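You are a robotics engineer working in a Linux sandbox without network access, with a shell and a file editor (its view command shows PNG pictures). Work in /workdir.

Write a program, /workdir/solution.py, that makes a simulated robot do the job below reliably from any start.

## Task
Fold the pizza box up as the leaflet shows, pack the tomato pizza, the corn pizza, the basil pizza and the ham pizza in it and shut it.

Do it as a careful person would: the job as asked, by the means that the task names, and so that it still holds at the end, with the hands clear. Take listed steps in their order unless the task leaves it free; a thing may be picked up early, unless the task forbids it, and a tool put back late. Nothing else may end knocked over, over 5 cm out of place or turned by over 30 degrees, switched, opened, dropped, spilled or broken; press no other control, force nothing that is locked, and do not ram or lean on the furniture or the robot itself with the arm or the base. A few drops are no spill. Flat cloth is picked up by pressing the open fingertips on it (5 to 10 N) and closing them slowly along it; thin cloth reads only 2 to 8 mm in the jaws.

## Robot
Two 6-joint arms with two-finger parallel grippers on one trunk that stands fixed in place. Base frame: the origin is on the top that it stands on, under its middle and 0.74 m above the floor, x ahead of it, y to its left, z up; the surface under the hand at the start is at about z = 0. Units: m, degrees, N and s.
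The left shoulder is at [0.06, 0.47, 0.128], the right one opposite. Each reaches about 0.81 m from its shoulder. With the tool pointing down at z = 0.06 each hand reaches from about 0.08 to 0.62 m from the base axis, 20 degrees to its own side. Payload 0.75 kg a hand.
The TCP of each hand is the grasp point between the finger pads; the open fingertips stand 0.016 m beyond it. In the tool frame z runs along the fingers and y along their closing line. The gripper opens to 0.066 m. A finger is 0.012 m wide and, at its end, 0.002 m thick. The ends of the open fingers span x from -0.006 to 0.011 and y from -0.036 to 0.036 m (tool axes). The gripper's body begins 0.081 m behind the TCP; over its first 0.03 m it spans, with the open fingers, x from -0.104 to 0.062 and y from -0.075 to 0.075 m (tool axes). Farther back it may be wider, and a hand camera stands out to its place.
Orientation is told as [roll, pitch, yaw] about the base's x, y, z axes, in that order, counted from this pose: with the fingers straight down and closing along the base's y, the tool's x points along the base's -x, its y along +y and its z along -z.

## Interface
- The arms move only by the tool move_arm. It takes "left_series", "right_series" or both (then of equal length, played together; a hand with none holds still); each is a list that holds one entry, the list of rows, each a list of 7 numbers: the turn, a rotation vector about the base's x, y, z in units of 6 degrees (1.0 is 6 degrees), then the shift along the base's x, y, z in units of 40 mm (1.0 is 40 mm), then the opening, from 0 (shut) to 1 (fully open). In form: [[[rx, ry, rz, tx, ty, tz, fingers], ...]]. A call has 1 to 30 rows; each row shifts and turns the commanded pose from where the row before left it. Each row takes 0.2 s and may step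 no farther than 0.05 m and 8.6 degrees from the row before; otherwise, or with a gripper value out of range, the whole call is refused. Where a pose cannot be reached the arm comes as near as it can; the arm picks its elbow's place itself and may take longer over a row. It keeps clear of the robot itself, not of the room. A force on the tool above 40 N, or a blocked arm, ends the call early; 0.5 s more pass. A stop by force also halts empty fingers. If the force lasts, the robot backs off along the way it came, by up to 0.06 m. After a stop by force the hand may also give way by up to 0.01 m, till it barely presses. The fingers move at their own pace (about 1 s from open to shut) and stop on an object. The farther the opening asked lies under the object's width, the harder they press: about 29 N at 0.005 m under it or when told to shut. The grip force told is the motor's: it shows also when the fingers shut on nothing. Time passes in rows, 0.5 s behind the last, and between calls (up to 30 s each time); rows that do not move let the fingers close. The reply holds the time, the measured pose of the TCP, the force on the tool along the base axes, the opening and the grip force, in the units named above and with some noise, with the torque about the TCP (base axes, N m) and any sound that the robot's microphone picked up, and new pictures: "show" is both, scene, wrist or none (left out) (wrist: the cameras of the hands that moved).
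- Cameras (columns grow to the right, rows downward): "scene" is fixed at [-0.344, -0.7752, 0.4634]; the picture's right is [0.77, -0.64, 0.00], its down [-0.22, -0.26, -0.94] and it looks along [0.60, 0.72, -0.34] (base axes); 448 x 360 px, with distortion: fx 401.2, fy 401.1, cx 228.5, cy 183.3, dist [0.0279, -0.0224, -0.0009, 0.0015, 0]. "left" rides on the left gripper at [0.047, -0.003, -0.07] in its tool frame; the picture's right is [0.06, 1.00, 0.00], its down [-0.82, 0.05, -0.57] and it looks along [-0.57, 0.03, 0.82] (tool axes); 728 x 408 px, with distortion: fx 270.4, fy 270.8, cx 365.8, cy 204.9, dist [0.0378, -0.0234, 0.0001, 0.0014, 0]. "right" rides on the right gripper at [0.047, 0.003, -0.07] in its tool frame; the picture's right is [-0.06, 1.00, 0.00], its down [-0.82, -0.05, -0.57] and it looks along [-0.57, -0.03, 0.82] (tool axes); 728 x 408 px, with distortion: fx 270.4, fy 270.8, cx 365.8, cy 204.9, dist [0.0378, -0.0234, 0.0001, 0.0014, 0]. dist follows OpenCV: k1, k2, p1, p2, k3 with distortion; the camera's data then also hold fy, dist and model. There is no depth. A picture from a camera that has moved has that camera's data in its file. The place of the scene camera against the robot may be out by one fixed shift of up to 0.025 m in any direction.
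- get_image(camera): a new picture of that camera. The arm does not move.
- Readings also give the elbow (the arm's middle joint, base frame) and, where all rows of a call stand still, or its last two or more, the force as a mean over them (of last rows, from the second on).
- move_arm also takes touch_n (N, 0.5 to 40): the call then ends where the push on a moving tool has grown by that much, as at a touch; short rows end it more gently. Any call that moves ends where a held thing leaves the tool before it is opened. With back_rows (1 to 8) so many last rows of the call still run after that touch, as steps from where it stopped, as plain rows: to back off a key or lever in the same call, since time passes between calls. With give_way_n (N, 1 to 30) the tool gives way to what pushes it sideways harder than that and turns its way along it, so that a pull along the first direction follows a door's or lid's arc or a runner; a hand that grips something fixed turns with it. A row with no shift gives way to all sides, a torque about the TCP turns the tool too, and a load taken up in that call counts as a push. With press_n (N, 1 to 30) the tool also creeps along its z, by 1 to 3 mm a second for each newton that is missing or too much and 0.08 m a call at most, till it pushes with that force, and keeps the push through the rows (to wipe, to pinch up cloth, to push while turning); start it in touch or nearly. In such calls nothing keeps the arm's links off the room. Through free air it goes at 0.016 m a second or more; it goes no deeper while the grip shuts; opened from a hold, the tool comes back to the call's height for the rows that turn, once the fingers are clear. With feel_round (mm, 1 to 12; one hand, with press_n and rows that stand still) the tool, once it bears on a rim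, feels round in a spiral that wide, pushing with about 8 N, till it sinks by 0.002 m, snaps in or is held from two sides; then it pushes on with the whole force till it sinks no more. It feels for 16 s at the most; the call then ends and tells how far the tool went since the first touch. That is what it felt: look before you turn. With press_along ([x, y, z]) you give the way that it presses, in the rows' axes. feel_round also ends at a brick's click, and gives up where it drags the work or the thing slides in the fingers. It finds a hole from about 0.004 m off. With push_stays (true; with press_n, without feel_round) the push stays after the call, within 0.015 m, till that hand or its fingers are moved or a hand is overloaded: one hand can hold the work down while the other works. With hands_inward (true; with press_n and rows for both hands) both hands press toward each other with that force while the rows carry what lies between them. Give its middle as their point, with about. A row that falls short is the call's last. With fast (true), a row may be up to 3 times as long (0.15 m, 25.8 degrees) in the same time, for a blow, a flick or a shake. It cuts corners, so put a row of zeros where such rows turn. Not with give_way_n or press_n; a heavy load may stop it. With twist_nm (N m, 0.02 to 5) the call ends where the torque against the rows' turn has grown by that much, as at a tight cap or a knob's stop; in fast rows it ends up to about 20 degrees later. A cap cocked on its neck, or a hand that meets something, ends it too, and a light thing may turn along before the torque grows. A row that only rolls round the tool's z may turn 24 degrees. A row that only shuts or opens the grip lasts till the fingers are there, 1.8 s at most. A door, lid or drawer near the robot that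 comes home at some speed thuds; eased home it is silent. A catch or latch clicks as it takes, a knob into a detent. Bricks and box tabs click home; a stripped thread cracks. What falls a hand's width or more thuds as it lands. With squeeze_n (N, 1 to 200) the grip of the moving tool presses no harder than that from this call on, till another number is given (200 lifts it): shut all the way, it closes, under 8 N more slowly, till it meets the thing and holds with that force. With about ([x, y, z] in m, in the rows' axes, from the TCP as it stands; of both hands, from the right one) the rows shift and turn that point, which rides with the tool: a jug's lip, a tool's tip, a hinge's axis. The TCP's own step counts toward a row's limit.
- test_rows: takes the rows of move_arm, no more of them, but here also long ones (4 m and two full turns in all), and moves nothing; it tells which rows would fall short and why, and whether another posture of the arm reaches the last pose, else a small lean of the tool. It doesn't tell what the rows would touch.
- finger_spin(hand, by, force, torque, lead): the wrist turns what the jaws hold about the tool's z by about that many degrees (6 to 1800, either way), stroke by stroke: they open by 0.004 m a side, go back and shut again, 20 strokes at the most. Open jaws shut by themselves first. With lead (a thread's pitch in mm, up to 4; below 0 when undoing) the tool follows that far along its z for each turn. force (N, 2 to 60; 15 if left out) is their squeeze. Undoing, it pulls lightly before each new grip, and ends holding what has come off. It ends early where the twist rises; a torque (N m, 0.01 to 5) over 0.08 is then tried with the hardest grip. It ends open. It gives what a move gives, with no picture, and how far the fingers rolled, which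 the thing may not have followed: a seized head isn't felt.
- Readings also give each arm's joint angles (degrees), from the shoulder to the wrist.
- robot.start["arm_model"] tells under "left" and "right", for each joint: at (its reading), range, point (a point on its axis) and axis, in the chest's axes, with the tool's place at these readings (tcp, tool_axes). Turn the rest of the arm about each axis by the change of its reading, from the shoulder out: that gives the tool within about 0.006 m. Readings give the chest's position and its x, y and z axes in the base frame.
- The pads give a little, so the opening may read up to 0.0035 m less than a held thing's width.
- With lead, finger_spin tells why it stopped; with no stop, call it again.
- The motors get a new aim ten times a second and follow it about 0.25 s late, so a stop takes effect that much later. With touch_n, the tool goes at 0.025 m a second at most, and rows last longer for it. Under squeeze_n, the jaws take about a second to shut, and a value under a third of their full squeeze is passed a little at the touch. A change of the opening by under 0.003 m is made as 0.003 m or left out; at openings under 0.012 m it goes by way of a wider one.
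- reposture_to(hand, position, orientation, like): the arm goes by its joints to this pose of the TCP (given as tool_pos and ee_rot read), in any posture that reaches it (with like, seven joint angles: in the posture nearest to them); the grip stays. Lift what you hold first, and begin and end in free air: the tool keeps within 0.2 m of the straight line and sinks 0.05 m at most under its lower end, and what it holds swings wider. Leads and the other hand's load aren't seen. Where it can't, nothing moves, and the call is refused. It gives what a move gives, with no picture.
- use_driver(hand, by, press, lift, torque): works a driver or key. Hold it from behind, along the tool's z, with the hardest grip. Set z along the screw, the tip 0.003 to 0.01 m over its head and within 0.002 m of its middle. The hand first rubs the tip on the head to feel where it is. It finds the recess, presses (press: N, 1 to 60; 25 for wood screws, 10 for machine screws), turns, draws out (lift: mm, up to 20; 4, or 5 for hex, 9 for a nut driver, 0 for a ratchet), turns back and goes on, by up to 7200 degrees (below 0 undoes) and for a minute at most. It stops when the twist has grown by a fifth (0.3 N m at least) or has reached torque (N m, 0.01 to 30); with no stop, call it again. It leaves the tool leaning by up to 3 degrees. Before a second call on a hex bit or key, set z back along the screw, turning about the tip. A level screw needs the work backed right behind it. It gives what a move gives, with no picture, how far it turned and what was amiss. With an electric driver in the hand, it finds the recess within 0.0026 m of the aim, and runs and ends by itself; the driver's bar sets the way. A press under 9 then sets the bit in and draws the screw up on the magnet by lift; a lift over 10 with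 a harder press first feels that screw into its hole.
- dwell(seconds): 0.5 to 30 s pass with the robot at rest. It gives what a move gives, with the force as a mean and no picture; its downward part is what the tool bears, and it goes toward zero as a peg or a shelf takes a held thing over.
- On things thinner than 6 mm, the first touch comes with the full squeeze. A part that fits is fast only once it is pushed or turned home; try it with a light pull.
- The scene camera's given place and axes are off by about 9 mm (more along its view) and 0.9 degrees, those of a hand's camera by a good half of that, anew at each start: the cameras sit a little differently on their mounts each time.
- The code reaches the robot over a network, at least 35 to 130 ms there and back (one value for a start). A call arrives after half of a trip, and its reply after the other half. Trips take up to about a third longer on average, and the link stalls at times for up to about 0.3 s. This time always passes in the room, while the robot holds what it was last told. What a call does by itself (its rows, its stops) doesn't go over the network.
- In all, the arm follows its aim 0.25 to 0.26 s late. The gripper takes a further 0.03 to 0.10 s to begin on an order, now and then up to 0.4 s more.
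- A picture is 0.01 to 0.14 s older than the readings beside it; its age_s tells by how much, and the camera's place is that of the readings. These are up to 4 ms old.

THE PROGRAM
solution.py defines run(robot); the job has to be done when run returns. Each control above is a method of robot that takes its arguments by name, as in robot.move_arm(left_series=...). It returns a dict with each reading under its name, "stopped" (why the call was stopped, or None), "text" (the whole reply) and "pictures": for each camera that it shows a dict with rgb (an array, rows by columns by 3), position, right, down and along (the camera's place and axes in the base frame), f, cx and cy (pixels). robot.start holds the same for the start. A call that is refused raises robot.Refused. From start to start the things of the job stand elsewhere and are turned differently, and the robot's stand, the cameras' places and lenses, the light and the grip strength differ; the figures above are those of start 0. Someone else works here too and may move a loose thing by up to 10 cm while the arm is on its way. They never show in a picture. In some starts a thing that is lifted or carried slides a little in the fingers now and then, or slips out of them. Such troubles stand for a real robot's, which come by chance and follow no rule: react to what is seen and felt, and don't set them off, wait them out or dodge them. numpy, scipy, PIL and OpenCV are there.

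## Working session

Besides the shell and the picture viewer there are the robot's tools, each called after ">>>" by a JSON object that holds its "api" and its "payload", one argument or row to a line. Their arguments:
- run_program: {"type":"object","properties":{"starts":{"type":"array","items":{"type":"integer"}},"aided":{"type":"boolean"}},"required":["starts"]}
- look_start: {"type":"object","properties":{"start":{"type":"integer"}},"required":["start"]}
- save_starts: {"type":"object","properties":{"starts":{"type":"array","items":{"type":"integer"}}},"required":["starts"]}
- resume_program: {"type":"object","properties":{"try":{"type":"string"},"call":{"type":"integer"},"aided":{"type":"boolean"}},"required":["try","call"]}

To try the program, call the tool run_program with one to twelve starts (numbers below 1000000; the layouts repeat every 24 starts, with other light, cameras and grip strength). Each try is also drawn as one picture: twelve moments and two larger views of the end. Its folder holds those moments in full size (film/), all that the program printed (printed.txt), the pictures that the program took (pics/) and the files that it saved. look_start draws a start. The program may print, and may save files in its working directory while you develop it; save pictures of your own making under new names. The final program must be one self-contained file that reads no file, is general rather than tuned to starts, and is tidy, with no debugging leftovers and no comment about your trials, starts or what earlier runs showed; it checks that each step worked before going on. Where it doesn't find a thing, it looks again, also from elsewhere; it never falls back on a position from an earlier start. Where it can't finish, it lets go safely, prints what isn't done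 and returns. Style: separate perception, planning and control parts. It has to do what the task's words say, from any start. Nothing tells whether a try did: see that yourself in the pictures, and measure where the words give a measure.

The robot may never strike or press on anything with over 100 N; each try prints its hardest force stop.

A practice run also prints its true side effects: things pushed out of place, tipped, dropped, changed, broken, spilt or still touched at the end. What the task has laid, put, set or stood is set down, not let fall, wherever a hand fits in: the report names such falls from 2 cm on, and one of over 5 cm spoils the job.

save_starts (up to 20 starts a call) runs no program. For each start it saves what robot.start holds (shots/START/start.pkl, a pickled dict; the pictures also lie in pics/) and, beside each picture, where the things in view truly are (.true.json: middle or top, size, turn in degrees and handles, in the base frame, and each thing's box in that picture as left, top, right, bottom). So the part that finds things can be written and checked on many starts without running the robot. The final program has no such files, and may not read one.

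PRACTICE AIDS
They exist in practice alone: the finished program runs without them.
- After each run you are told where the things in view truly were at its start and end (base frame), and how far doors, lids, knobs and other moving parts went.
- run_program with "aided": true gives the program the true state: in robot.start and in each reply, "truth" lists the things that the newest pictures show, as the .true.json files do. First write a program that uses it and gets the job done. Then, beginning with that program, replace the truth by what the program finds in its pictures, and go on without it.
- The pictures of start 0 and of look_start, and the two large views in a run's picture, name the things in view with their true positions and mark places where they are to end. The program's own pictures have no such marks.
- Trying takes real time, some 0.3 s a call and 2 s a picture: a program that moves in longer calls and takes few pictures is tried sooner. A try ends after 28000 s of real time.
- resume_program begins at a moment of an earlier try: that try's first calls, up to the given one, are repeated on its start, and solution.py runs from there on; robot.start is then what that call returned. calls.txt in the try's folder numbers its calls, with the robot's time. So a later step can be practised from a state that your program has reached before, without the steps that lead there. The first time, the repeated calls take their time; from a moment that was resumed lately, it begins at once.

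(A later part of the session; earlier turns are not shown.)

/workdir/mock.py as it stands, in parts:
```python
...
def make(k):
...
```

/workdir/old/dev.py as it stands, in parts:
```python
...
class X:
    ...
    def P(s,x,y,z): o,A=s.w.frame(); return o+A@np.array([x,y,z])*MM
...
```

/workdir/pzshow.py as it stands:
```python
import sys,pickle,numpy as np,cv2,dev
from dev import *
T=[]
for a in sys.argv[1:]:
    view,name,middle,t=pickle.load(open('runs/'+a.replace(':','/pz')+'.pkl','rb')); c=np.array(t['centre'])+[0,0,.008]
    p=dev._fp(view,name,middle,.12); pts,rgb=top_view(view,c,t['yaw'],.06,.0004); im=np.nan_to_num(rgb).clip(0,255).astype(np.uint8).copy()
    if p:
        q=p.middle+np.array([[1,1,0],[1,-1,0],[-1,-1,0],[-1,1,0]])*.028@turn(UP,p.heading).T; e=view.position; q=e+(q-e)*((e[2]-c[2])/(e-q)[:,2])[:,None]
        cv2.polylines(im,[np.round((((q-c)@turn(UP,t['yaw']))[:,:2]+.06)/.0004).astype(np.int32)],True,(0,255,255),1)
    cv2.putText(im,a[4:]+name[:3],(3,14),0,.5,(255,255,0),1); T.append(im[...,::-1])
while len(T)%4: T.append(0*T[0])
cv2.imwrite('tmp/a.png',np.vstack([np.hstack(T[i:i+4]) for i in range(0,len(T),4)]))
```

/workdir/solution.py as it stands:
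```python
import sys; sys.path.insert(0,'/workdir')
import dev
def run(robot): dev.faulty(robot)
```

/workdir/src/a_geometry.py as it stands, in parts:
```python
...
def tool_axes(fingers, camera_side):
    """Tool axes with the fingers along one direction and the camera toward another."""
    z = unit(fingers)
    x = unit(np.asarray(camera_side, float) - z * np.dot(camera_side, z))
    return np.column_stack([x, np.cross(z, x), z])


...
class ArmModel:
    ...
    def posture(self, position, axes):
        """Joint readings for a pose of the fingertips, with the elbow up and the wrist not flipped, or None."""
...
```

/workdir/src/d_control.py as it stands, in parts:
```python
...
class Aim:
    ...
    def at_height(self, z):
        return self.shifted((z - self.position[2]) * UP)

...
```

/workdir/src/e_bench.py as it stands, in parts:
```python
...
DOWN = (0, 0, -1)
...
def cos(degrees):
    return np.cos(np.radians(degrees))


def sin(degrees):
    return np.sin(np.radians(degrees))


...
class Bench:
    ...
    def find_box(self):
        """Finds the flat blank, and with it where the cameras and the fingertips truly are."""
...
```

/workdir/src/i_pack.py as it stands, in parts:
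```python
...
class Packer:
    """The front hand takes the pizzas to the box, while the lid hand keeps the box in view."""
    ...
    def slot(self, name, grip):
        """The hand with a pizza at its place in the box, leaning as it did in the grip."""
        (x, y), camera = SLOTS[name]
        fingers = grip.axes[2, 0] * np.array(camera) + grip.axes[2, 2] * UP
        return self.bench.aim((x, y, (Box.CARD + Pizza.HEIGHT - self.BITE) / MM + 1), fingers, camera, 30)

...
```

```bash
cd /workdir && cp old/final_v3.py solution.py; grep -h "inject over" runs/119_*/log.txt; awk '/^## [678]/{p=1} p' runs/119_start234/log.txt | cut -c1-190 | awk '/^## 8/{p=1} p || /inject/' | head -90
```

```text
!! inject over tomato at [-27.  41.  68.] call 578
!! inject over tomato at [-27.  41.  68.] call 652
!! inject over basil at [ 27. -40.  68.] call 655
!! inject over basil at [ 27. -40.  68.] call 693
!! inject over corn at [41. 27. 68.] call 616
!! inject over corn at [41. 27. 68.] call 662
!! inject box 6 [51.5 12.1]
## 8 pack the pizzas call 582 t 1509
 pizza 65 c587 tomato at [-172. -266.   26.] score 3.05 err [-1. -2. -3.] -1 tilt 0
  pick c594 bite 14.0 miss -1.8 side 2.2 w 50.6/2.1
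!! inject before tomato at [ -27. -140.   42.] call 596
    holds False F tip [ -25.2 -140.4   41.4] miss [ 1.8 -0.4 -0.6] [ 0.1  0.  -0.7] w 30.6 0.0 f [-1.  -1.3  0.1]
    holds False F tip [ -25.2 -140.4   41.4] miss [ 1.8 -0.4 -0.6] [ 0.1  0.  -0.7] w 30.6 0.0 f [-1.  -1.3  0.1]
    holds False F tip [ -25.2 -140.4   41.4] miss [ 1.8 -0.4 -0.6] [ 0.1  0.  -0.7] w 30.6 0.0 f [-1.  -1.3  0.1]
  release c598 z 41.4 miss -0.6 w 30.6/0.0 fz 0
 pizza 66 c603 tomato None
 pizza 67 c608 tomato at [ -25. -140.   18.] score 2.48 err [-1. -2. -5.] -2 tilt 13
  pick c612 bite 14.0 miss -2.2 side 1.8 w 50.6/2.4
 look 68 c615 L  [193  23] 0 err [1 2 0] 0 FW=89 wt=90 iw=90 lid=7 lf=84/81 nw=89 nfe=90 nwg=90 ffe=90 fwg=89 
  release c624 z 6.3 miss -0.7 w 50.6/1.6 fz 0
 pizza 69 c630 tomato at [-32.  40.  16.] score 2.72 err [-1. -2. -4.] -1 tilt 0
  [call 632] right hand would fall short: row 8 (row 8: the arm would meet the robot's body; short by 0.011 m and 0.0 degrees; no clear posture reaches the last pose from here; it does with 
  [call 633] right hand would fall short: row 6, 7, 8 (row 6: the arm would meet the robot's body; short by 0.021 m and 0.0 degrees; no clear posture reaches the last pose from here; it does
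  [call 634] right hand would fall short: row 5, 6, 7, 8 (row 5: the arm would meet the robot's body; short by 0.007 m and 0.0 degrees; no clear posture reaches the last pose from here)
 pizza 70 c637 corn at [-132. -350.   28.] score 2.96 err [-1. -1. -1.] -1 tilt 0
  [call 638] right hand would fall short: row 8 (row 8: the arm would meet the robot's body; short by 0.014 m and 0.0 degrees; no clear posture reaches the last pose from here; it does with 
  [call 639] right hand would fall short: row 5, 6, 7, 8 (row 5: the arm would meet the robot's body; short by 0.004 m and 0.0 degrees; no clear posture reaches the last pose from here; it d
  [call 640] right hand would fall short: row 5, 6, 7, 8 (row 5: the arm would meet the robot's body; short by 0.01 m and 0.0 degrees; no clear posture reaches the last pose from here)
  pick c646 bite 14.0 miss -1.2 side 1.1 w 49.9/2.1
!! inject way corn at [ -35. -233.   44.] call 648
    holds False F tip [ -34.5 -233.1   41.7] miss [ 0.9 -0.5 -2.5] [-0.1  0.2  0.2] w 31.1 0.0 f [-0.5 -1.4  0.6]
    holds False F tip [ -34.5 -233.1   41.7] miss [ 0.9 -0.5 -2.5] [-0.1  0.2  0.2] w 31.1 0.0 f [-0.5 -1.4  0.6]
    holds False F tip [ -34.5 -233.1   41.7] miss [ 0.9 -0.5 -2.5] [-0.1  0.2  0.2] w 31.1 0.0 f [-0.5 -1.4  0.6]
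    holds False F tip [ -34.5 -233.1   41.7] miss [ 0.9 -0.5 -2.5] [-0.1  0.2  0.2] w 31.1 0.0 f [-0.5 -1.4  0.6]
  release c650 z 41.7 miss -2.5 w 31.1/0.0 fz 1
  [call 653] right hand would fall short: row 8 (row 8: the arm would meet the robot's body; short by 0.014 m and 0.0 degrees; no clear posture reaches the last pose from here; it does with 
  [call 654] right hand would fall short: row 6, 7, 8 (row 6: the arm would meet the robot's body; short by 0.017 m and 0.0 degrees; no clear posture reaches the last pose from here; it does
  [call 655] right hand would fall short: row 5, 6, 7, 8 (row 5: the arm would meet the robot's body; short by 0.006 m and 0.0 degrees; no clear posture reaches the last pose from here)
 pizza 71 c658 corn None
 pizza 72 c663 corn at [ -23. -231.   18.] score 1.63 err [ -2.  -6. -14.] 12 tilt 37
 pizza 73 c667 corn at [ -26. -228.   18.] score 2.08 err [ -5.  -3. -14.] -5 tilt 37
 pizza 74 c672 corn at [ -23. -231.   18.] score 1.57 err [ -1.  -5. -14.] 12 tilt 37
 pizza 75 c676 corn at [ -25. -229.   20.] score 2.05 err [ -4.  -4. -12.] -1 tilt 37
 pizza 76 c680 corn at [ -19. -232.   10.] score 1.63 err [  2.  -6. -22.] 7 tilt 37
!! FAILED Unfinished('the corn pizza is not to be seen from close by') call 681 ['f:173', 'pack_pizzas:151', 'pack:136', 'find2:167', 'find:93']
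## 8 pack the pizzas call 687 t 1637
 pizza 77 c698 tomato at [-31.  40.  16.] score 2.70 err [-0. -2. -4.] -1 tilt 0
 pizza 78 c702 corn at [ -23. -232.   18.] score 1.59 err [ -2.  -6. -14.] 12 tilt 37
 pizza 79 c706 corn at [ -26. -228.   18.] score 2.07 err [ -5.  -3. -14.] -4 tilt 37
 pizza 80 c711 corn at [ -19. -231.   12.] score 1.55 err [  2.  -5. -20.] 11 tilt 37
 pizza 81 c715 corn at [ -20. -229.   10.] score 1.81 err [  1.  -4. -22.] 6 tilt 37
  pick c721 bite 14.0 miss 8.0 side 1.1 w 58.4/5.2
    holds False F tip [ -19.9 -227.8   11. ] miss [0.5 1.  8. ] [ 0.5 -0.8  0.4] w 58.4 5.2 f [-2.  -6.6 25. ]
    holds False F tip [ -19.9 -227.8   11. ] miss [0.5 1.  8. ] [ 0.5 -0.8  0.4] w 58.4 5.2 f [-2.  -6.6 25. ]
    holds False F tip [ -19.9 -227.8   11. ] miss [0.5 1.  8. ] [ 0.5 -0.8  0.4] w 58.4 5.2 f [-2.  -6.6 25. ]
    holds False F tip [ -19.9 -227.8   11. ] miss [0.5 1.  8. ] [ 0.5 -0.8  0.4] w 58.4 5.2 f [-2.  -6.6 25. ]
    holds False F tip [ -19.9 -227.8   11. ] miss [0.5 1.  8. ] [ 0.5 -0.8  0.4] w 58.4 5.2 f [-2.  -6.6 25. ]
  release c721 z 11.0 miss 8.0 w 58.4/5.2 fz 25
 pizza 82 c727 corn at [ -18. -230.   12.] score 1.76 err [  0.  -5. -19.] 7 tilt 35
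  pick c733 bite 14.0 miss 7.4 side 8.6 w 48.1/3.5
 look 83 c737 L  [193  22] 0 err [1 3 0] 0 FW=89 wt=90 iw=90 lf=84/81 nw=89 nfe=90 fw=90 ffe=90 fwg=89 
  [call 746] stops so far: 1, the hardest at 44 N | stopped in row 5 (right hand): the force on the tool passed its limit at 44 N (the readings are from after the stop)
  release c750 z 10.8 miss 7.8 w 43.7/9.3 fz 28
 pizza 84 c755 corn at [ -17. -226.   16.] score 2.28 err [ -2.  -2. -11.] -1 tilt 21
  pick c762 bite 14.0 miss 7.5 side 8.2 w 46.7/3.0
 look 85 c766 L  [179 158] 8 err [2 5 0] 1 FW=89 wt=90 iw=90 lid=7 lf=84/81 nfe=90 nwg=90 ffe=89 fwg=89 
  release c768 z 10.8 miss 7.8 w 46.0/0.3 fz 28
 pizza 86 c774 corn at [ -52. -353.   16.] score 2.31 err [-3. -2. -9.] 0 tilt 18
  pick c781 bite 14.0 miss -2.2 side 2.3 w 46.2/2.1
 look 87 c785 L  [179 158] 8 err [2 5 0] 1 FW=89 wt=90 iw=90 lid=7 lf=84/81 nw=89 nfe=90 fw=90 ffe=89 fwg=89 
  release c787 z 4.0 miss 1.0 w 46.0/2.1 fz 1
 pizza 88 c793 corn at [ -50. -355.   16.] score 2.31 err [-3. -3. -9.] -2 tilt 17
  pick c799 bite 14.0 miss -1.8 side 2.3 w 45.3/2.7
 look 89 c803 L  [179 158] 8 err [2 5 0] 1 FW=89 wt=90 iw=90 lid=7 lf=84/81 nw=89 nfe=90 fw=90 ffe=89 fwg=89 
  release c805 z 3.7 miss 0.7 w 45.3/2.6 fz 1
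!! FAILED Unfinished('the corn pizza does not get to its place') call 807 ['f:173', 'pack_pizzas:151', 'pack:145']
## 8 pack the pizzas call 815 t 1891
!! FAILED Unfinished('the tomato pizza is not to be seen') call 833 ['f:173', 'pack_pizzas:151', 'pack:136', 'find2:167', 'find:84', 'survey:78']
end call 839 t 1925
   snap 90 end lf=81 fwg=89 lid=6 nwg=90 fbe=90 BW=37 nbe=90 fw=89 err [2 5 0] 1
```

```bash
cd /workdir && cat src/e_bench.py | sed -n 1,135p
```

```text
# =============================================================== planning: the hands at the box

DOWN = (0, 0, -1)
SIDES = {"near": -1, "far": 1}


def cos(degrees):
    return np.cos(np.radians(degrees))


def sin(degrees):
    return np.sin(np.radians(degrees))


def sweep(first, last, step):
    """Values from first to last, both included, no more than step apart."""
    return np.linspace(first, last, int(np.ceil(abs(last - first) / step)) + 1)


class Bench:
    """The two hands at the box. Places are in mm and, like directions, in the box's frame."""

    CLEAR = 0.11        # height of the fingertips at which a hand crosses over the box's walls
    MAST = 0.068        # radius of the mast's foot, with some room to spare

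    def __init__(self, robot):
        self.arms = Arms(robot)
        self.world = World(self.arms.hands)
        self.lid_hand = self.front_hand = None
        self.lid_side = 0       # sign of the base's y toward the lid

    # ---- places

    def way(self, direction):
        return self.world.frame()[1] @ np.array(direction, float)

    def local(self, position):
        origin, axes = self.world.frame()
        return (position - origin) @ axes / MM

    def aim(self, place, fingers, camera, opening=66, push=(0, 0, 0)):
        return Aim(self.world.frame()[0] + self.way(place) * MM, tool_axes(self.way(fingers), self.way(camera)),
                   opening * MM, self.way(push))

    def panel(self, name, folds=None):
        """Matrix and shift of a panel, with some creases at other angles than they have now."""
        angles = [np.radians((folds or {}).get(crease, self.world.angle(crease))) for crease in Box.NAMES]
        mats, shifts = panel_poses(angles, (np.zeros(3), np.eye(3)))
        return mats[Box.NAMES.index(name)], shifts[Box.NAMES.index(name)] / MM

    def on_panel(self, name, flat, folds=None):
        mat, shift = self.panel(name, folds)
        return mat @ flat + shift

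    def side(self, hand):
        """Sign of the box's y toward a hand's shoulder."""
        return 1 if hand is self.lid_hand else -1

    # ---- moves in free air

    def travel(self, hand, goal, height=0.0):
        self.arms.travel(hand, goal, max(self.CLEAR, height))

    def park(self, hand, height=0.0):
        side = np.sign(hand.model.shoulder[1])
        self.travel(hand, Aim([0.24, 0.36 * side, 0.25], tool_axes(DOWN, [-0.3, side, 0]), Hand.FULL), height)

    def let_go(self, hand):
        """Takes the load off a hand wherever it is, opens it a little and draws it back along its fingers."""
        position, axes = hand.pose()
        free = Aim(position, axes, min(Hand.FULL, hand.opening + 12 * MM))
        hand.aim, hand.aim_q, hand.bias = free.but(opening=hand.aim.opening), hand.q, np.zeros(6)
        back = unit(UP - axes[:, 2]) * max(20 * MM, self.CLEAR - position[2])
        self.arms.go(hand, free, free, free.shifted(back), step=0.012)

    def clear_hands(self):
        """After a mishap both hands let go, part and draw back, as far as they can."""
        hands = list(self.arms.hands.values())
        for hand in hands:
            with suppress(Unfinished):
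                self.let_go(hand)
        for hand in hands:
            with suppress(Unfinished):
                if hand.pose()[0][2] > 0.09:
                    self.arms.go(hand, hand.aim.shifted([0, 0.05 * np.sign(hand.model.shoulder[1]), 0]))
        for height in (0.22, 0.22, 0.0):
            for hand in hands[:]:
                with suppress(Unfinished):
                    self.park(hand, height)
                    hands.remove(hand)
        self.world.loosen(10 * MM, 4)

    # ---- looking

    def look(self, hand, wary=False):
        return self.world.observe(hand, self.arms.picture(hand.name), wary)

    def look_from(self, hand, spot, height=0.0, wary=False):
        self.travel(hand, hand.within_reach(spot), height)
        return self.look(hand, wary)

    def vantage(self, x, y, camera, high=135):
        """A pose from which the camera looks steeply down."""
        return self.aim((x, y, high), 0.3 * np.array(camera) + DOWN, camera)

    def overview(self, hand, out=130, high=170):
        return self.vantage(0, out * self.side(hand), (0, self.side(hand), 0), high)

    def inspect(self, hand, spot, height=0.0):
        """Looks at the box from a spot that goes with it; goes after the box if it has moved.

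        Where a look fails, the hand looks from higher up and then from beside the spot."""
        failed = 0
        for _ in range(7):
            goal, aside = spot(), self.way((8 * failed * (-1) ** failed, 0, 8 * failed)) * MM
            if not self.look_from(hand, goal.shifted(aside), height, wary=failed > 1):
                wider = self.overview(hand, 130, 170).shifted(2 * aside)
                self.look_from(hand, wider, max(0.17, height), wary=failed > 0)
                failed += 1
            elif np.linalg.norm(spot().position - goal.position) < 25 * MM:
                return
        raise Unfinished("the box is not to be seen")

    def judge(self, hand, spot, likely, other, odds, height=0.0):
        """Of two guesses at some creases believes the likely one, unless a look favours the other by these odds."""
        world = self.world
        self.travel(hand, hand.within_reach(spot), height)
        picture = self.arms.picture(hand.name)
        kept = odds * world.rate(hand, picture, likely) >= world.rate(hand, picture, other)
        world.believe(likely if kept else other)
        return kept

    def find_box(self):
```

```bash
cd /workdir && for d in runs/09[5-9]_* runs/10[0-7]_* runs/116_* runs/117_*; do [ -f $d/log.txt ] && ! grep -q inject $d/log.txt && n=$(grep -c "holds False" $d/log.txt) && [ $n -gt 0 ] && echo $d $n $(grep -m1 "holds False" $d/log.txt | cut -c1-140); done; echo; cat runs/119_*/log.txt | grep "  pick c" | awk '{print $6}' | sort -n | tr '\n' ' '; echo; cat runs/119_*/log.txt | grep "  release c" | awk '$8+0>40{print $6"/"$10}' | sort -n | tr '\n' ' '; echo; grep -h "pizza [0-9]" runs/119_*/log.txt | grep -v "tilt 0\|None" | grep -v corn | cut -c1-100; cat src/z_run.py; for s in 224 225 227 229 231 236 239; do grep -c "!! FAILED"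 runs/119_start$s/log.txt; done | tr '\n' ' '
```

```text
runs/116_start194 1 holds False F tip [ -73.7 -374.9 50.3] miss [1.7 2.4 0.3] [-0.3 -0.2 -0. ] w 29.0 0.0 f [-0.4 0.5 0.5]
runs/116_start209 1 holds False F tip [ 87.8 -432.4 50.9] miss [ 0.8 -2.5 0.9] [-0.1 0.2 -0.3] w 30.6 0.0 f [-1.1 -0.5 -0.7]
runs/117_start185 2 holds False F tip [ 28.5 -355.5 51. ] miss [0.2 1.4 1. ] [ 0.3 -0.5 -0.1] w 29.8 0.1 f [-0.5 -0.1 -0.9]

-3.3 -2.9 -2.9 -2.8 -2.5 -2.5 -2.4 -2.4 -2.3 -2.3 -2.2 -2.2 -2.2 -2.2 -2.1 -2.1 -2.1 -2.0 -2.0 -2.0 -1.8 -1.8 -1.8 -1.8 -1.8 -1.8 -1.7 -1.7 -1.6 -1.6 -1.4 -1.4 -1.2 -1.2 -1.2 -1.1 -1.1 -1.1 -0.9 -0.9 -0.8 -0.8 -0.7 -0.5 -0.4 -0.3 0.0 0.6 7.4 7.5 8.0 
-1.1/1 -0.8/-0 -0.7/0 -0.1/2 0.1/0 0.1/1 0.2/1 0.3/1 0.5/1 0.7/1 0.9/-0 1.0/1 1.2/0 1.3/1 1.8/1 1.9/1 2.6/0 2.9/0 3.1/0 3.3/0 3.4/0 3.5/1 3.9/3 4.4/0 4.5/1 7.8/28 7.8/28 8.0/25 
 pizza 85 c767 ham at [ -22. -157.   20.] score 1.75 err [-4. -0. -4.] -2 tilt 14
 pizza 86 c771 ham at [ -24. -156.   18.] score 2.31 err [-6.  1. -6.] 0 tilt 14
 pizza 67 c608 tomato at [ -25. -140.   18.] score 2.48 err [-1. -2. -5.] -2 tilt 13
 pizza 79 c706 ham at [ -55. -157.   18.] score 1.84 err [-6.  0. -5.] -2 tilt 13
 pizza 80 c711 ham at [ -53. -156.   16.] score 2.39 err [-4. -1. -7.] -1 tilt 13


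# =============================================================== the job

STEPS = (
    ("find the box", Bench.find_box),
    ("fold the side walls", fold_side_walls),
    ("fold the front ears", fold_front_ears),
    ("crease the inner wall", crease_inner_wall),
    ("roll the front wall over", roll_front_wall),
    ("fold the back ears", fold_back_ears),
    ("crease the lid's flap and wings", crease_lid),
    ("raise the back wall", raise_back_wall),
    ("pack the pizzas", pack_pizzas),
    ("shut the lid", shut_lid),
)


def run(robot):
    bench = Bench(robot)
    for number, (_, step) in enumerate(STEPS):
        for _ in range(3):
            try:
                step(bench)
                break
            except (Unfinished, ValueError, cv2.error) as trouble:
                reason = trouble
                bench.clear_hands()
        else:
            print(f"Stopped, because {reason}. Not done: {', '.join(what for what, _ in STEPS[number:])}.")
            return
    print("The box is folded, holds the four pizzas and is shut.")
0 0 0 0 0 0 0 
```

```bash
cd /workdir && python3 pzshow.py 119_start234:072 119_start234:073 119_start234:076 119_start234:081 119_start234:082 119_start234:084 119_start234:086 119_start234:067; sed -n 150,203p src/d_control.py
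```

```text
        self.hands = {name: Hand(name, robot.start) for name in ("left", "right")}
        self.clicks = 0

    def call(self, control, **arguments):
        """Calls a control of the robot and takes in its readings."""
        try:
            reply = getattr(self.robot, control)(**arguments)
        except self.robot.Refused as refusal:
            raise Unfinished(f"{control} was refused: {refusal}") from refusal
        for hand in self.hands.values() if control not in ("get_image", "test_rows") else ():
            hand.read(reply)
        self.clicks += reply["text"].count("click")
        return reply

    def restart(self, hand, q):
        """Sends a hand in free air to these joint angles, which makes its commanded pose known."""
        position, axes = hand.model.chain(q)[:2]
        self.call("reposture_to", hand=hand.name, position=[float(v) for v in position],
                  orientation=[float(v) for v in to_rpy(axes)], like=[float(v) for v in np.insert(np.degrees(q), 2, 0)])
        hand.commanded, hand.was_halted = (position, axes), False
        hand.aim, hand.aim_q, hand.bias = Aim(*hand.pose(), hand.aim.opening), hand.q, np.zeros(6)

    def allows(self, hand, *aims):
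        """Whether the robot would let a hand go through these aims, as it keeps clear of itself."""
        postures = [hand.aim_q] + [hand.model.posture(aim.position, aim.axes) for aim in aims]
        if any(q is None for q in postures):
            return False
        poses = [hand.model.chain(first + (last - first) * share)[:2]
                 for first, last in zip(postures, postures[1:]) for share in (0.25, 0.5, 0.75, 1)]
        rows = [[*map(float, np.degrees(rotvec(axes @ before[1].T)) / 6), *map(float, (position - before[0]) / 0.04), 1]
                for before, (position, axes) in zip([hand.commanded] + poses, poses)]
        return "short by" not in self.call("test_rows", **{f"{hand.name}_series": [rows]})["text"]

    def move(self, ways, step=0.03, degrees=6.5, **options):
        """Takes each hand of {hand: [aims]} through its aims, the hands together."""
        series = {hand: spaced(hand.aim, aims, step, degrees) for hand, aims in ways.items()}
        count, first = max(len(aims) + aims[-1].firm for aims in series.values()), 0
        while first < count:
            parts = {hand: (aims + aims[-1:] * count)[first:min(first + 30, count)] for hand, aims in series.items()}
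            rows = {f"{hand.name}_series": [hand.rows(aims)[0]] for hand, aims in parts.items()}
            reply = self.call("move_arm", **rows, **options)
            short = [float(gap) for gap in re.findall(r"short by ([\d.]+) m", reply["text"])]
            stopped = reply["stopped"] or ("out of reach" if max(short, default=0) > 3 * MM else "")
            row = re.search(r"row (\d+)", stopped)
            done = int(row[1]) if row else 30
            for hand, aims in parts.items():
                hand.commit(hand.rows(aims[:max(done, 1)])[1])
            for hand in self.hands.values() if stopped else ():
                hand.halted()
                series.setdefault(hand, [hand.aim])
            if stopped and "left the tool" not in stopped:
                raise Stopped(stopped)
            first += max(done - bool(stopped), 1)
```

View /workdir/tmp/a.png

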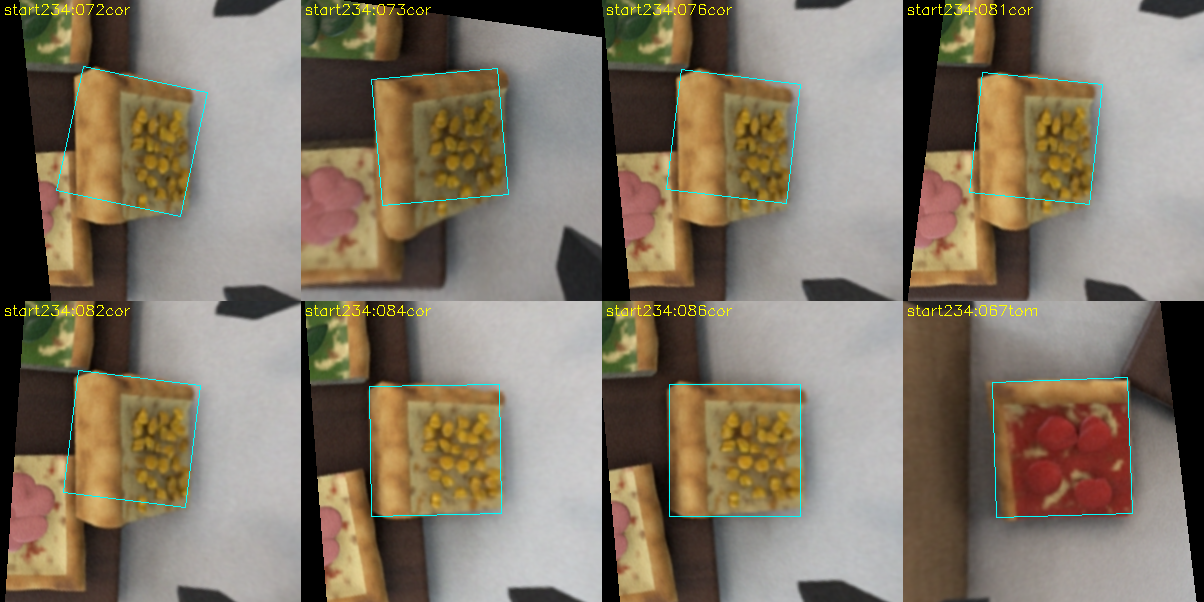

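```bash
cd /workdir && grep -n "def place_box" -A48 src/e_bench.py && grep -n "def shut_lid" -B2 -A22 src/h_lid.py && grep -n "def raise_back_wall" -A22 src/h_lid.py; cat > tmp/reach.py <<'EOF'
import sys; sys.path.insert(0,'/workdir')
from mock import *
b=make(0); b.step=0; b.find_box(); P=Packer(b); h=b.front_hand; s=b.lid_side
grip=Aim(np.zeros(3),tool_axes(DOWN,(1,0,0)),.066)
for r in (.05,.075,.1):
  for a in range(0,360,45):
    b.world.state[24:27]=[.195+r*cos(a),(.02+r*sin(a))*s,np.pi/2*s]
    bad=[n for n in SLOTS if any(h.model.posture(x.position,x.axes) is None for x in (P.slot(n,grip),P.slot(n,grip).at_height(.068),P.slot(n,grip).at_height(.085)))]
    if bad: print(r,a,bad)
EOF
python3 tmp/reach.py
```

```text
207:    def place_box(self, side, x, y):
208-        """Carries the box by a side wall till it stands square at this place (y counts toward the lid)."""
209-        hand, goal = self.lid_hand, np.array([x, y * self.lid_side, np.pi / 2 * self.lid_side])
210-        for attempt in range(4):
211-            self.inspect(hand, lambda: self.vantage(60 * SIDES[side], 110, (0, 1, 0)))
212-            miss = np.abs(self.world.place - goal)
213-            if miss[:2].max() < (7 + 2 * attempt) * MM and miss[2] < np.radians(3 + attempt):
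214-                return
215-            self.carry(hand, f"{side} wall", goal)
216-        raise Unfinished("the box does not stay where it is put")
217-
218-    def way_round_mast(self, goal):
219-        """Places that lead the box to the goal while its near front ear, which may stand out, clears the mast."""
220-        ear, places = self.on_panel("near front ear", (-112, -149, 0)) * MM, []
221-        for place in np.linspace(self.world.place, goal, 6):
222-            origin, axes = box_frame(place)
223-            tip = (origin + axes @ ear) * [1, 1, 0]
224-            places.append(place + unit(tip) * max(0, self.MAST - np.linalg.norm(tip)))
225-        return places + [goal]
226-
227-    def carry(self, hand, wall, goal):
228-        arms, world, place = self.arms, self.world, self.world.place
229-        grip = self.aim(self.on_panel(wall, (105 * np.sign(Box.PANELS[wall][1][0]), 20, 1.5)), DOWN, (0, 1, 0), 0)
230-
231-        def with_box_at(x, y, heading):
232-            spin = rot(UP * (heading - place[2]))
233-            return grip.but(position=spin @ (grip.position - [*place[:2], 0]) + [x, y, 0], axes=spin @ grip.axes)
234-        self.travel(hand, grip.but(opening=50 * MM))
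235-        arms.go(hand, grip, grip, squeeze_n=200)
236-        if self.holds_card(hand):
237-            before, way = hand.pose(), [grip] + [with_box_at(*stop) for stop in self.way_round_mast(goal)]
238-            arms.go(hand, *[aim.shifted(4 * MM * UP) for aim in way], way[-1], step=0.01, degrees=3)
239-            position, axes = hand.pose()
240-            turned = rotvec(axes @ before[1].T)[2]
241-            middle = position + rot(UP * turned) @ ([*place[:2], 0] - before[0])
242-            world.loosen(0, 0, [*middle[:2], place[2] + turned])
243-        free = hand.aim.but(opening=50 * MM)
244-        arms.go(hand, free, free.shifted(60 * MM * UP))
245-        world.loosen(5 * MM, 2)
246-        world.expect(wall, world.angle(wall), 4)
140-
141-
142:def shut_lid(bench):
143-    lid, world = Lid(bench), bench.world
144-    for _ in range(3):
145-        if world.angle("lid") > 40 and lid.stays_shut():
146-            bench.park(bench.front_hand)
147-            bench.park(bench.lid_hand)
148-            return
149-        bench.inspect(bench.lid_hand, lid.lookout, 0.23)
150-        bench.inspect(bench.front_hand, lambda: bench.overview(bench.front_hand, 130, 130))
151-        lid.steady()
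152-        lid.push_up(55)
153-        world.believe(lid.SPRUNG)
154-        if lid.tuck_flap():
155-            lid.press_home()
156-        else:
157-            lid.let_back(81, 48, 50)
158-    raise Unfinished("the lid does not stay shut")
122:def raise_back_wall(bench):
123-    lid, world = Lid(bench), bench.world
124-    bench.inspect(bench.front_hand, lambda: bench.overview(bench.front_hand, 100, 130))
125-    bench.hold(bench.front_hand, -30)
126-    lid.see(0, 0, 1)
127-    for _ in range(4):
128-        if world.angle("back wall") < 9:
129-            lid.lift()
130-            lid.see(15, 2, 10)
131-        else:
132-            lid.push_up(18)
133-            bench.arms.dwell(8)
134-            lid.let_back(18, 38, 3)
135-            lid.see(38, 3, 12)
136-        if world.angle("back wall") > 28:
137-            bench.unhold(bench.front_hand)
138-            return
139-    raise Unfinished("the back wall does not stay up")
140-
141-
142-def shut_lid(bench):
143-    lid, world = Lid(bench), bench.world
144-    for _ in range(3):
0.05 45 ['tomato', 'corn']
0.05 90 ['tomato', 'corn']
0.075 45 ['tomato', 'corn']
0.075 90 ['tomato', 'corn']
0.075 135 ['tomato', 'corn']
0.1 0 ['corn']
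0.1 45 ['tomato', 'corn']
0.1 90 ['tomato', 'corn']
0.1 135 ['tomato', 'corn']
```

```bash
cd /workdir && sed -n 135,206p src/e_bench.py; grep -n "place_box\|\.carry(" src/*.py; cat replay.py | head -30; ls -d runs/11[0-5]_*; cat runs/115_*/solution.py | head -40; sed -i 's/for r in (.05,.075,.1)/for r in (.03,.035,.04,.045)/' tmp/reach.py; python3 tmp/reach.py
```

```text
    def find_box(self):
        """Finds the flat blank, and with it where the cameras and the fingertips truly are."""
        self.world.loosen(0.03, 8, self.rough_place())
        self.lid_side = np.sign(np.sin(self.world.place[2]))
        self.lid_hand, self.front_hand = list(self.arms.hands.values())[::int(self.lid_side)]
        for hand in (self.lid_hand, self.front_hand):
            side = self.side(hand)
            self.find_camera(hand)
            self.inspect(hand, lambda: self.overview(hand))
            for x, lean, camera in ((0.19, 0.1, (-1, 1)), (0.21, -0.2, (1, 0.6))):
                y = self.lid_side * side
                spot = Aim([x, self.world.place[1] + 0.11 * y, 0.12],
                           tool_axes([lean, 0, -1], [camera[0], camera[1] * y, 0]), Hand.FULL)
                self.look_from(hand, spot)
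            self.park(hand)

    def rough_place(self):
        """Both hands look over the table, from elsewhere if need be, till one place of the blank stands out."""
        for x, y, z in ((0.2, 0.26, 0.2), (0.22, 0.18, 0.25), (0.16, 0.34, 0.28)):
            views = []
            for hand in self.arms.hands.values():
                side = np.sign(hand.model.shoulder[1])
                hand.aim = hand.aim.but(opening=Hand.FULL)
                self.arms.restart(hand, hand.model.posture(np.array([x, y * side, z]), from_rpy([0, 20, -70 * side])))
                picture = self.arms.picture(hand.name)
                hand.white = table_colour(picture)
                views.append(View(picture, hand.white))
            finds = [[search_place(view, [0.2, 0.08 * side, side * np.pi / 2], self.world.angles, 0.12, 42)
                      for view in views] for side in (1, -1)]
            worse, better = sorted(finds, key=lambda find: find[0][1] + find[1][1])
            place, score = max(better, key=lambda find: find[1])
            if score > 15 and score > 1.3 * max(find[1] for find in worse):
                return place
        raise Unfinished("the flat box is not to be seen")

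    def find_camera(self, hand):
        """Measures how a hand's camera sits, by the outline of the fingers against the card."""
        best = 0
        for out in (110, 150, 70):
            spot, shots = hand.within_reach(self.overview(hand, out, 130)), []
            self.travel(hand, spot)
            for opening in (Hand.FULL / 2, Hand.FULL):
                self.arms.go(hand, *[spot.but(opening=opening)] * 4)
                view, (position, axes) = View(self.arms.picture(hand.name), hand.white), hand.pose()
                mount = (shots[0][0].position, shots[0][0].axes) if shots else ((view.position - position) @ axes,
                                                                              axes.T @ view.axes)
                shots.append((view.at(*mount), hand.opening))
            mount, quality = fit_mount(shots)
            if quality > best:
                hand.mount, best = mount, quality
            if best > 0.7:
                return
        if best < 0.4:
            raise Unfinished(f"the {hand.name} camera does not show its fingers")

    # ---- holding and moving the box

    @staticmethod
    def holds_card(hand):
        return hand.opening > 0.9 * MM

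    def hold(self, hand, y, newtons=20):
        """Presses the box's bottom down with both fingertips."""
        side = self.side(hand)
        touch = self.aim((0, y, 3), (0, -0.55 * side, -1), (0, side, 0))
        self.travel(hand, touch.shifted(10 * MM * UP))
        self.arms.go(hand, touch, touch.but(push=-newtons * UP), step=0.005)

    def unhold(self, hand):
        free = hand.aim.but(push=(0, 0, 0))
        self.arms.go(hand, free, free.at_height(self.CLEAR))

src/e_bench.py:207:    def place_box(self, side, x, y):
src/e_bench.py:215:            self.carry(hand, f"{side} wall", goal)
src/f_fold.py:154:    bench.place_box(first, 0.185 + 0.007 * SIDES[first], 0.115)
src/f_fold.py:211:    bench.place_box("far", 0.195, 0.115)
src/f_fold.py:216:    bench.place_box("far", 0.195, 0.025)
src/g_front.py:139:        bench.place_box("far", 0.195, 0.085)
"""feeds an unaided run's pictures to the perception"""
import sys,json; sys.path.insert(0,'/workdir')
import dev; from dev import *
from PIL import Image
World.observe=dev._observe; dev.fit_mount=dev._fm; dev.search_place=dev._sp; dev.log=print
class R:
    class Refused(Exception): pass
class Replay:
    def __init__(s,run):
        s.run=f'/workdir/runs/{run}/pics/'; r=R(); r.start=pickle.load(open(f'/workdir/shots/{run.split("start")[1]}/start.pkl','rb')); s.b=dev.B=Bench(r); s.w=s.b.world; s.m={}
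        for n,h in s.b.arms.hands.items():
            v=View(r.start['pictures'][n],np.ones(3)); p,m=h.model.chain(h.q)[:2]; s.m[n]=((v.position-p)@m,m.T@v.axes)
    def pic(s,k,opening=.066):
        f=glob.glob(s.run+'%03d_*.png'%k)[0]; pic=json.load(open(f[:-3]+'json')); pic['rgb']=np.array(Image.open(f).convert('RGB')); n=f.split('_')[-1][:-4]; h=s.b.arms.hands[n]
        v=View(pic,np.ones(3)); m=v.axes@s.m[n][1].T; p=v.position-m@s.m[n][0]; c=h.model.correction; h.model.correction=np.zeros(12)
        h.q=h.aim_q=h.model.posture(p+m@ArmModel.TIP,m); h.model.correction=c; h.opening=opening
        return h,pic
    def camera(s,white,a,b):
        h,p=s.pic(white); h.white=table_colour(p); shots=[]
        for k,o in ((a,.033),(b,.066)):
            h,p=s.pic(k,o); v=View(p,h.white); pos,ax=h.pose()
            mount=(shots[0][0].position,shots[0][0].axes) if shots else ((v.position-pos)@ax,ax.T@v.axes); shots.append((v.at(*mount),o))
        h.mount,q=dev._fm(shots); print('mount',q,h.white)
    def look(s,k,**o):
        h,p=s.pic(k); r=s.w.observe(h,p,**o); print(k,r,s.w.merit,(s.w.place*[1000,1000,57.3]).round(),' '.join(f'{short(n)}={s.w.angle(n):.0f}' for n in Box.NAMES if abs(s.w.angle(n))>2)); return r
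    def draw(s,w,k):
        h,pic=s.pic(k); h2=w.hands[h.name]; h2.q=h.q; v=w.view(h2,pic); a=np.ascontiguousarray(pic['rgb'][...,::-1]).copy(); a[v.marks>0]=a[v.marks>0]*.8+[0,30,50]; a[v.marks<0]=a[v.marks<0]*.8+[50,20,0]
        panel,_,px,nrm,shift=matched_edges(v,w.frame(),w.angles,3); poses=panel_poses(w.angles,w.frame())
        for i,p in enumerate(px):
            c=(0,255,0) if abs(shift[i])<1.5 else (0,0,255) if len(belied(v,poses,panel[i:i+1],px[i:i+1],nrm[i:i+1])) else (0,255,255)
runs/110_start209
runs/111_start209
runs/112_start209
runs/113_start209
runs/114_start209
runs/115_start209
import sys; sys.path.insert(0,'/workdir')
import exp_grip
def run(robot):
    exp_grip.trial(robot, [(sq, h, 30) for sq in (3.0, 3.5) for h in (2,2,1,1,0,0,-1,3,3)])
0.04 45 ['corn']
0.04 90 ['tomato', 'corn']
0.045 45 ['tomato', 'corn']
0.045 90 ['tomato', 'corn']
```

```bash
cd /workdir && sed -n 1,30p exp_grip.py; sed -n 208,232p src/f_fold.py; sed -n 1,60p src/h_lid.py | grep -n "def steady" -A8; grep -n "def loosen" -A12 src/b_perception.py; grep -n "def expect" -A8 src/b_perception.py; grep -n "def believe" -A5 src/b_perception.py; sed -n 1,24p runs/109_start209/calls.txt | tr '\n' ';'; ls runs/109_start209/pics | head -20 | tr '\n' ' '; head -5 runs/115_start209/calls.txt; ls runs/108_start168/*.pkl | grep ck_
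```

```text
import numpy as np
BOARD = 0.0294
def trial(robot, plan):
    r = robot.start
    home = np.array(r["right_tool_pos"]); yaw = np.radians(r["right_ee_rot"][2])
    close = np.array([-np.sin(yaw), np.cos(yaw), 0]); along = np.array([np.cos(yaw), np.sin(yaw), 0])
    def go(openings, d=(0, 0, 0), spin=0.0, **kw):
        n = len(openings)
        return robot.move_arm(right_series=[[[0, 0, spin/6/n, *[float(v)/0.04/n for v in d], o/66] for o in openings]], **kw)
    s = lambda r: "%.1f/%.1f%s" % (r["right_gripper_width"]*1000, r["right_finger_force"], "!" if r["stopped"] else "")
    for k, (sq, h, target) in enumerate(plan):
        goal = home*[1, 1, 0] + [0, 0, BOARD + h/1000] + close*0.002*((k % 3) - 1) + along*0.002*((k//3 % 3) - 1)
        spin = (4, -8, 4)[k % 3]
        r = go((66, 66, 66), goal + [0, 0, 0.012] - r["right_tool_pos"], spin)
        r = go((66, 66), goal - r["right_tool_pos"] - [0, 0, 0.002])
        r = go((66,), (goal - r["right_tool_pos"])*[1, 1, 0] + [0, 0, min(0, goal[2] - r["right_tool_pos"][2])])
        z, fz = r["right_tool_pos"][2], r["right_wrist_force"][2]
        a = go([54] + [max(42, target)] + [target]*4, squeeze_n=sq)
        b = go([target]*3, (0, 0, 0.03))
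        c = go([target]*8)
        d = go([target]*6, (0, 0, z + 0.001 - c["right_tool_pos"][2] - 0.003))
        r = go((61, 61, 66, 66))
        print("sq %.1f h %.1f fz %.0f grip %s lift %s hold %s down %s  dz %.1f hd %.1f" % (sq, (z-BOARD)*1000, fz, s(a), s(b), s(c), s(d), (a["right_tool_pos"][2]-z)*1000, (d["right_tool_pos"][2]-BOARD)*1000))


def fold_front_ears(bench):
    bench.place_box("far", 0.195, 0.115)
    fold_ears(bench, "front")


def make_room_for_lid(bench):
    bench.place_box("far", 0.195, 0.025)
    bench.park(bench.lid_hand)


def fold_back_ears(bench):
    make_room_for_lid(bench)
    fold_ears(bench, "back")


def crease_inner_wall(bench):
    crease(bench, "inner wall")


def crease_lid(bench):
    for name in ("lid flap", "far wing", "near wing"):
        crease(bench, name)
    make_room_for_lid(bench)
286:    def loosen(self, shift, degrees, place=None):
287-        """The box may have moved by this much, from its last place or from a new one."""
288-        self.doubt[self.PLACE, self.PLACE] += np.diag([shift, shift, np.radians(degrees)]) ** 2
289-        if place is not None:
290-            self.state[self.PLACE] = place
291-
292-    def camera(self, hand, state):
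293-        """Pose of a hand's camera, carried along as if the box stood at the present estimate."""
294-        position, axes = hand.model.tip(hand.q, state[self.SLOTS[hand.name]])
295-        position, axes = position + axes @ hand.mount[0], axes @ hand.mount[1]
296-        back = rot(UP * (self.state[26] - state[26]))
297-        return back @ (position - [*state[24:26], 0]) + [*self.state[24:26], 0], back @ axes
298-
274:    def expect(self, name, degrees, doubt):
275-        """Sets what a crease is believed to stand at."""
276-        k = 27 + Box.NAMES.index(name)
277-        self.handled.add(name)
278-        self.doubt[k, :] = self.doubt[:, k] = 0
279-        self.state[k], self.doubt[k, k] = np.radians(degrees), np.radians(doubt) ** 2
280-
281-    def believe(self, creases):
282-        """Sets the beliefs {crease: (degrees, doubt)}."""
281:    def believe(self, creases):
282-        """Sets the beliefs {crease: (degrees, doubt)}."""
283-        for name, belief in creases.items():
284-            self.expect(name, *belief)
285-
286-    def loosen(self, shift, degrees, place=None):
1 2.2 s reposture_to;2 2.2 s get_image;3 4.0 s reposture_to;4 4.0 s get_image;5 7.5 s move_arm;6 9.9 s move_arm;7 10.0 s get_image;8 12.4 s move_arm;9 12.4 s get_image;10 13.9 s move_arm;11 13.9 s get_image;12 15.6 s move_arm;13 15.6 s get_image;14 19.2 s move_arm;15 19.2 s get_image;16 23.6 s move_arm;17 23.6 s get_image;18 27.4 s move_arm;19 30.8 s move_arm;20 32.8 s move_arm;21 32.9 s get_image;22 35.2 s move_arm;23 35.3 s get_image;24 36.8 s move_arm;000_left.json 000_left.png 000_right.json 000_right.png 000_scene.json 000_scene.png 002_left.json 002_left.png 004_right.json 004_right.png 008_left.json 008_left.png 010_left.json 010_left.png 013_left.json 013_left.png 015_left.json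 015_left.png 018_left.json 018_left.png 1 2.2 s reposture_to
2 2.2 s get_image
3 4.0 s reposture_to
4 4.0 s get_image
5 7.5 s move_arm
runs/108_start168/ck_0.pkl
runs/108_start168/ck_1.pkl
runs/108_start168/ck_2.pkl
runs/108_start168/ck_3.pkl
runs/108_start168/ck_4.pkl
runs/108_start168/ck_5.pkl
runs/108_start168/ck_6.pkl
runs/108_start168/ck_7.pkl
runs/108_start168/ck_8.pkl
runs/108_start168/ck_9.pkl
```

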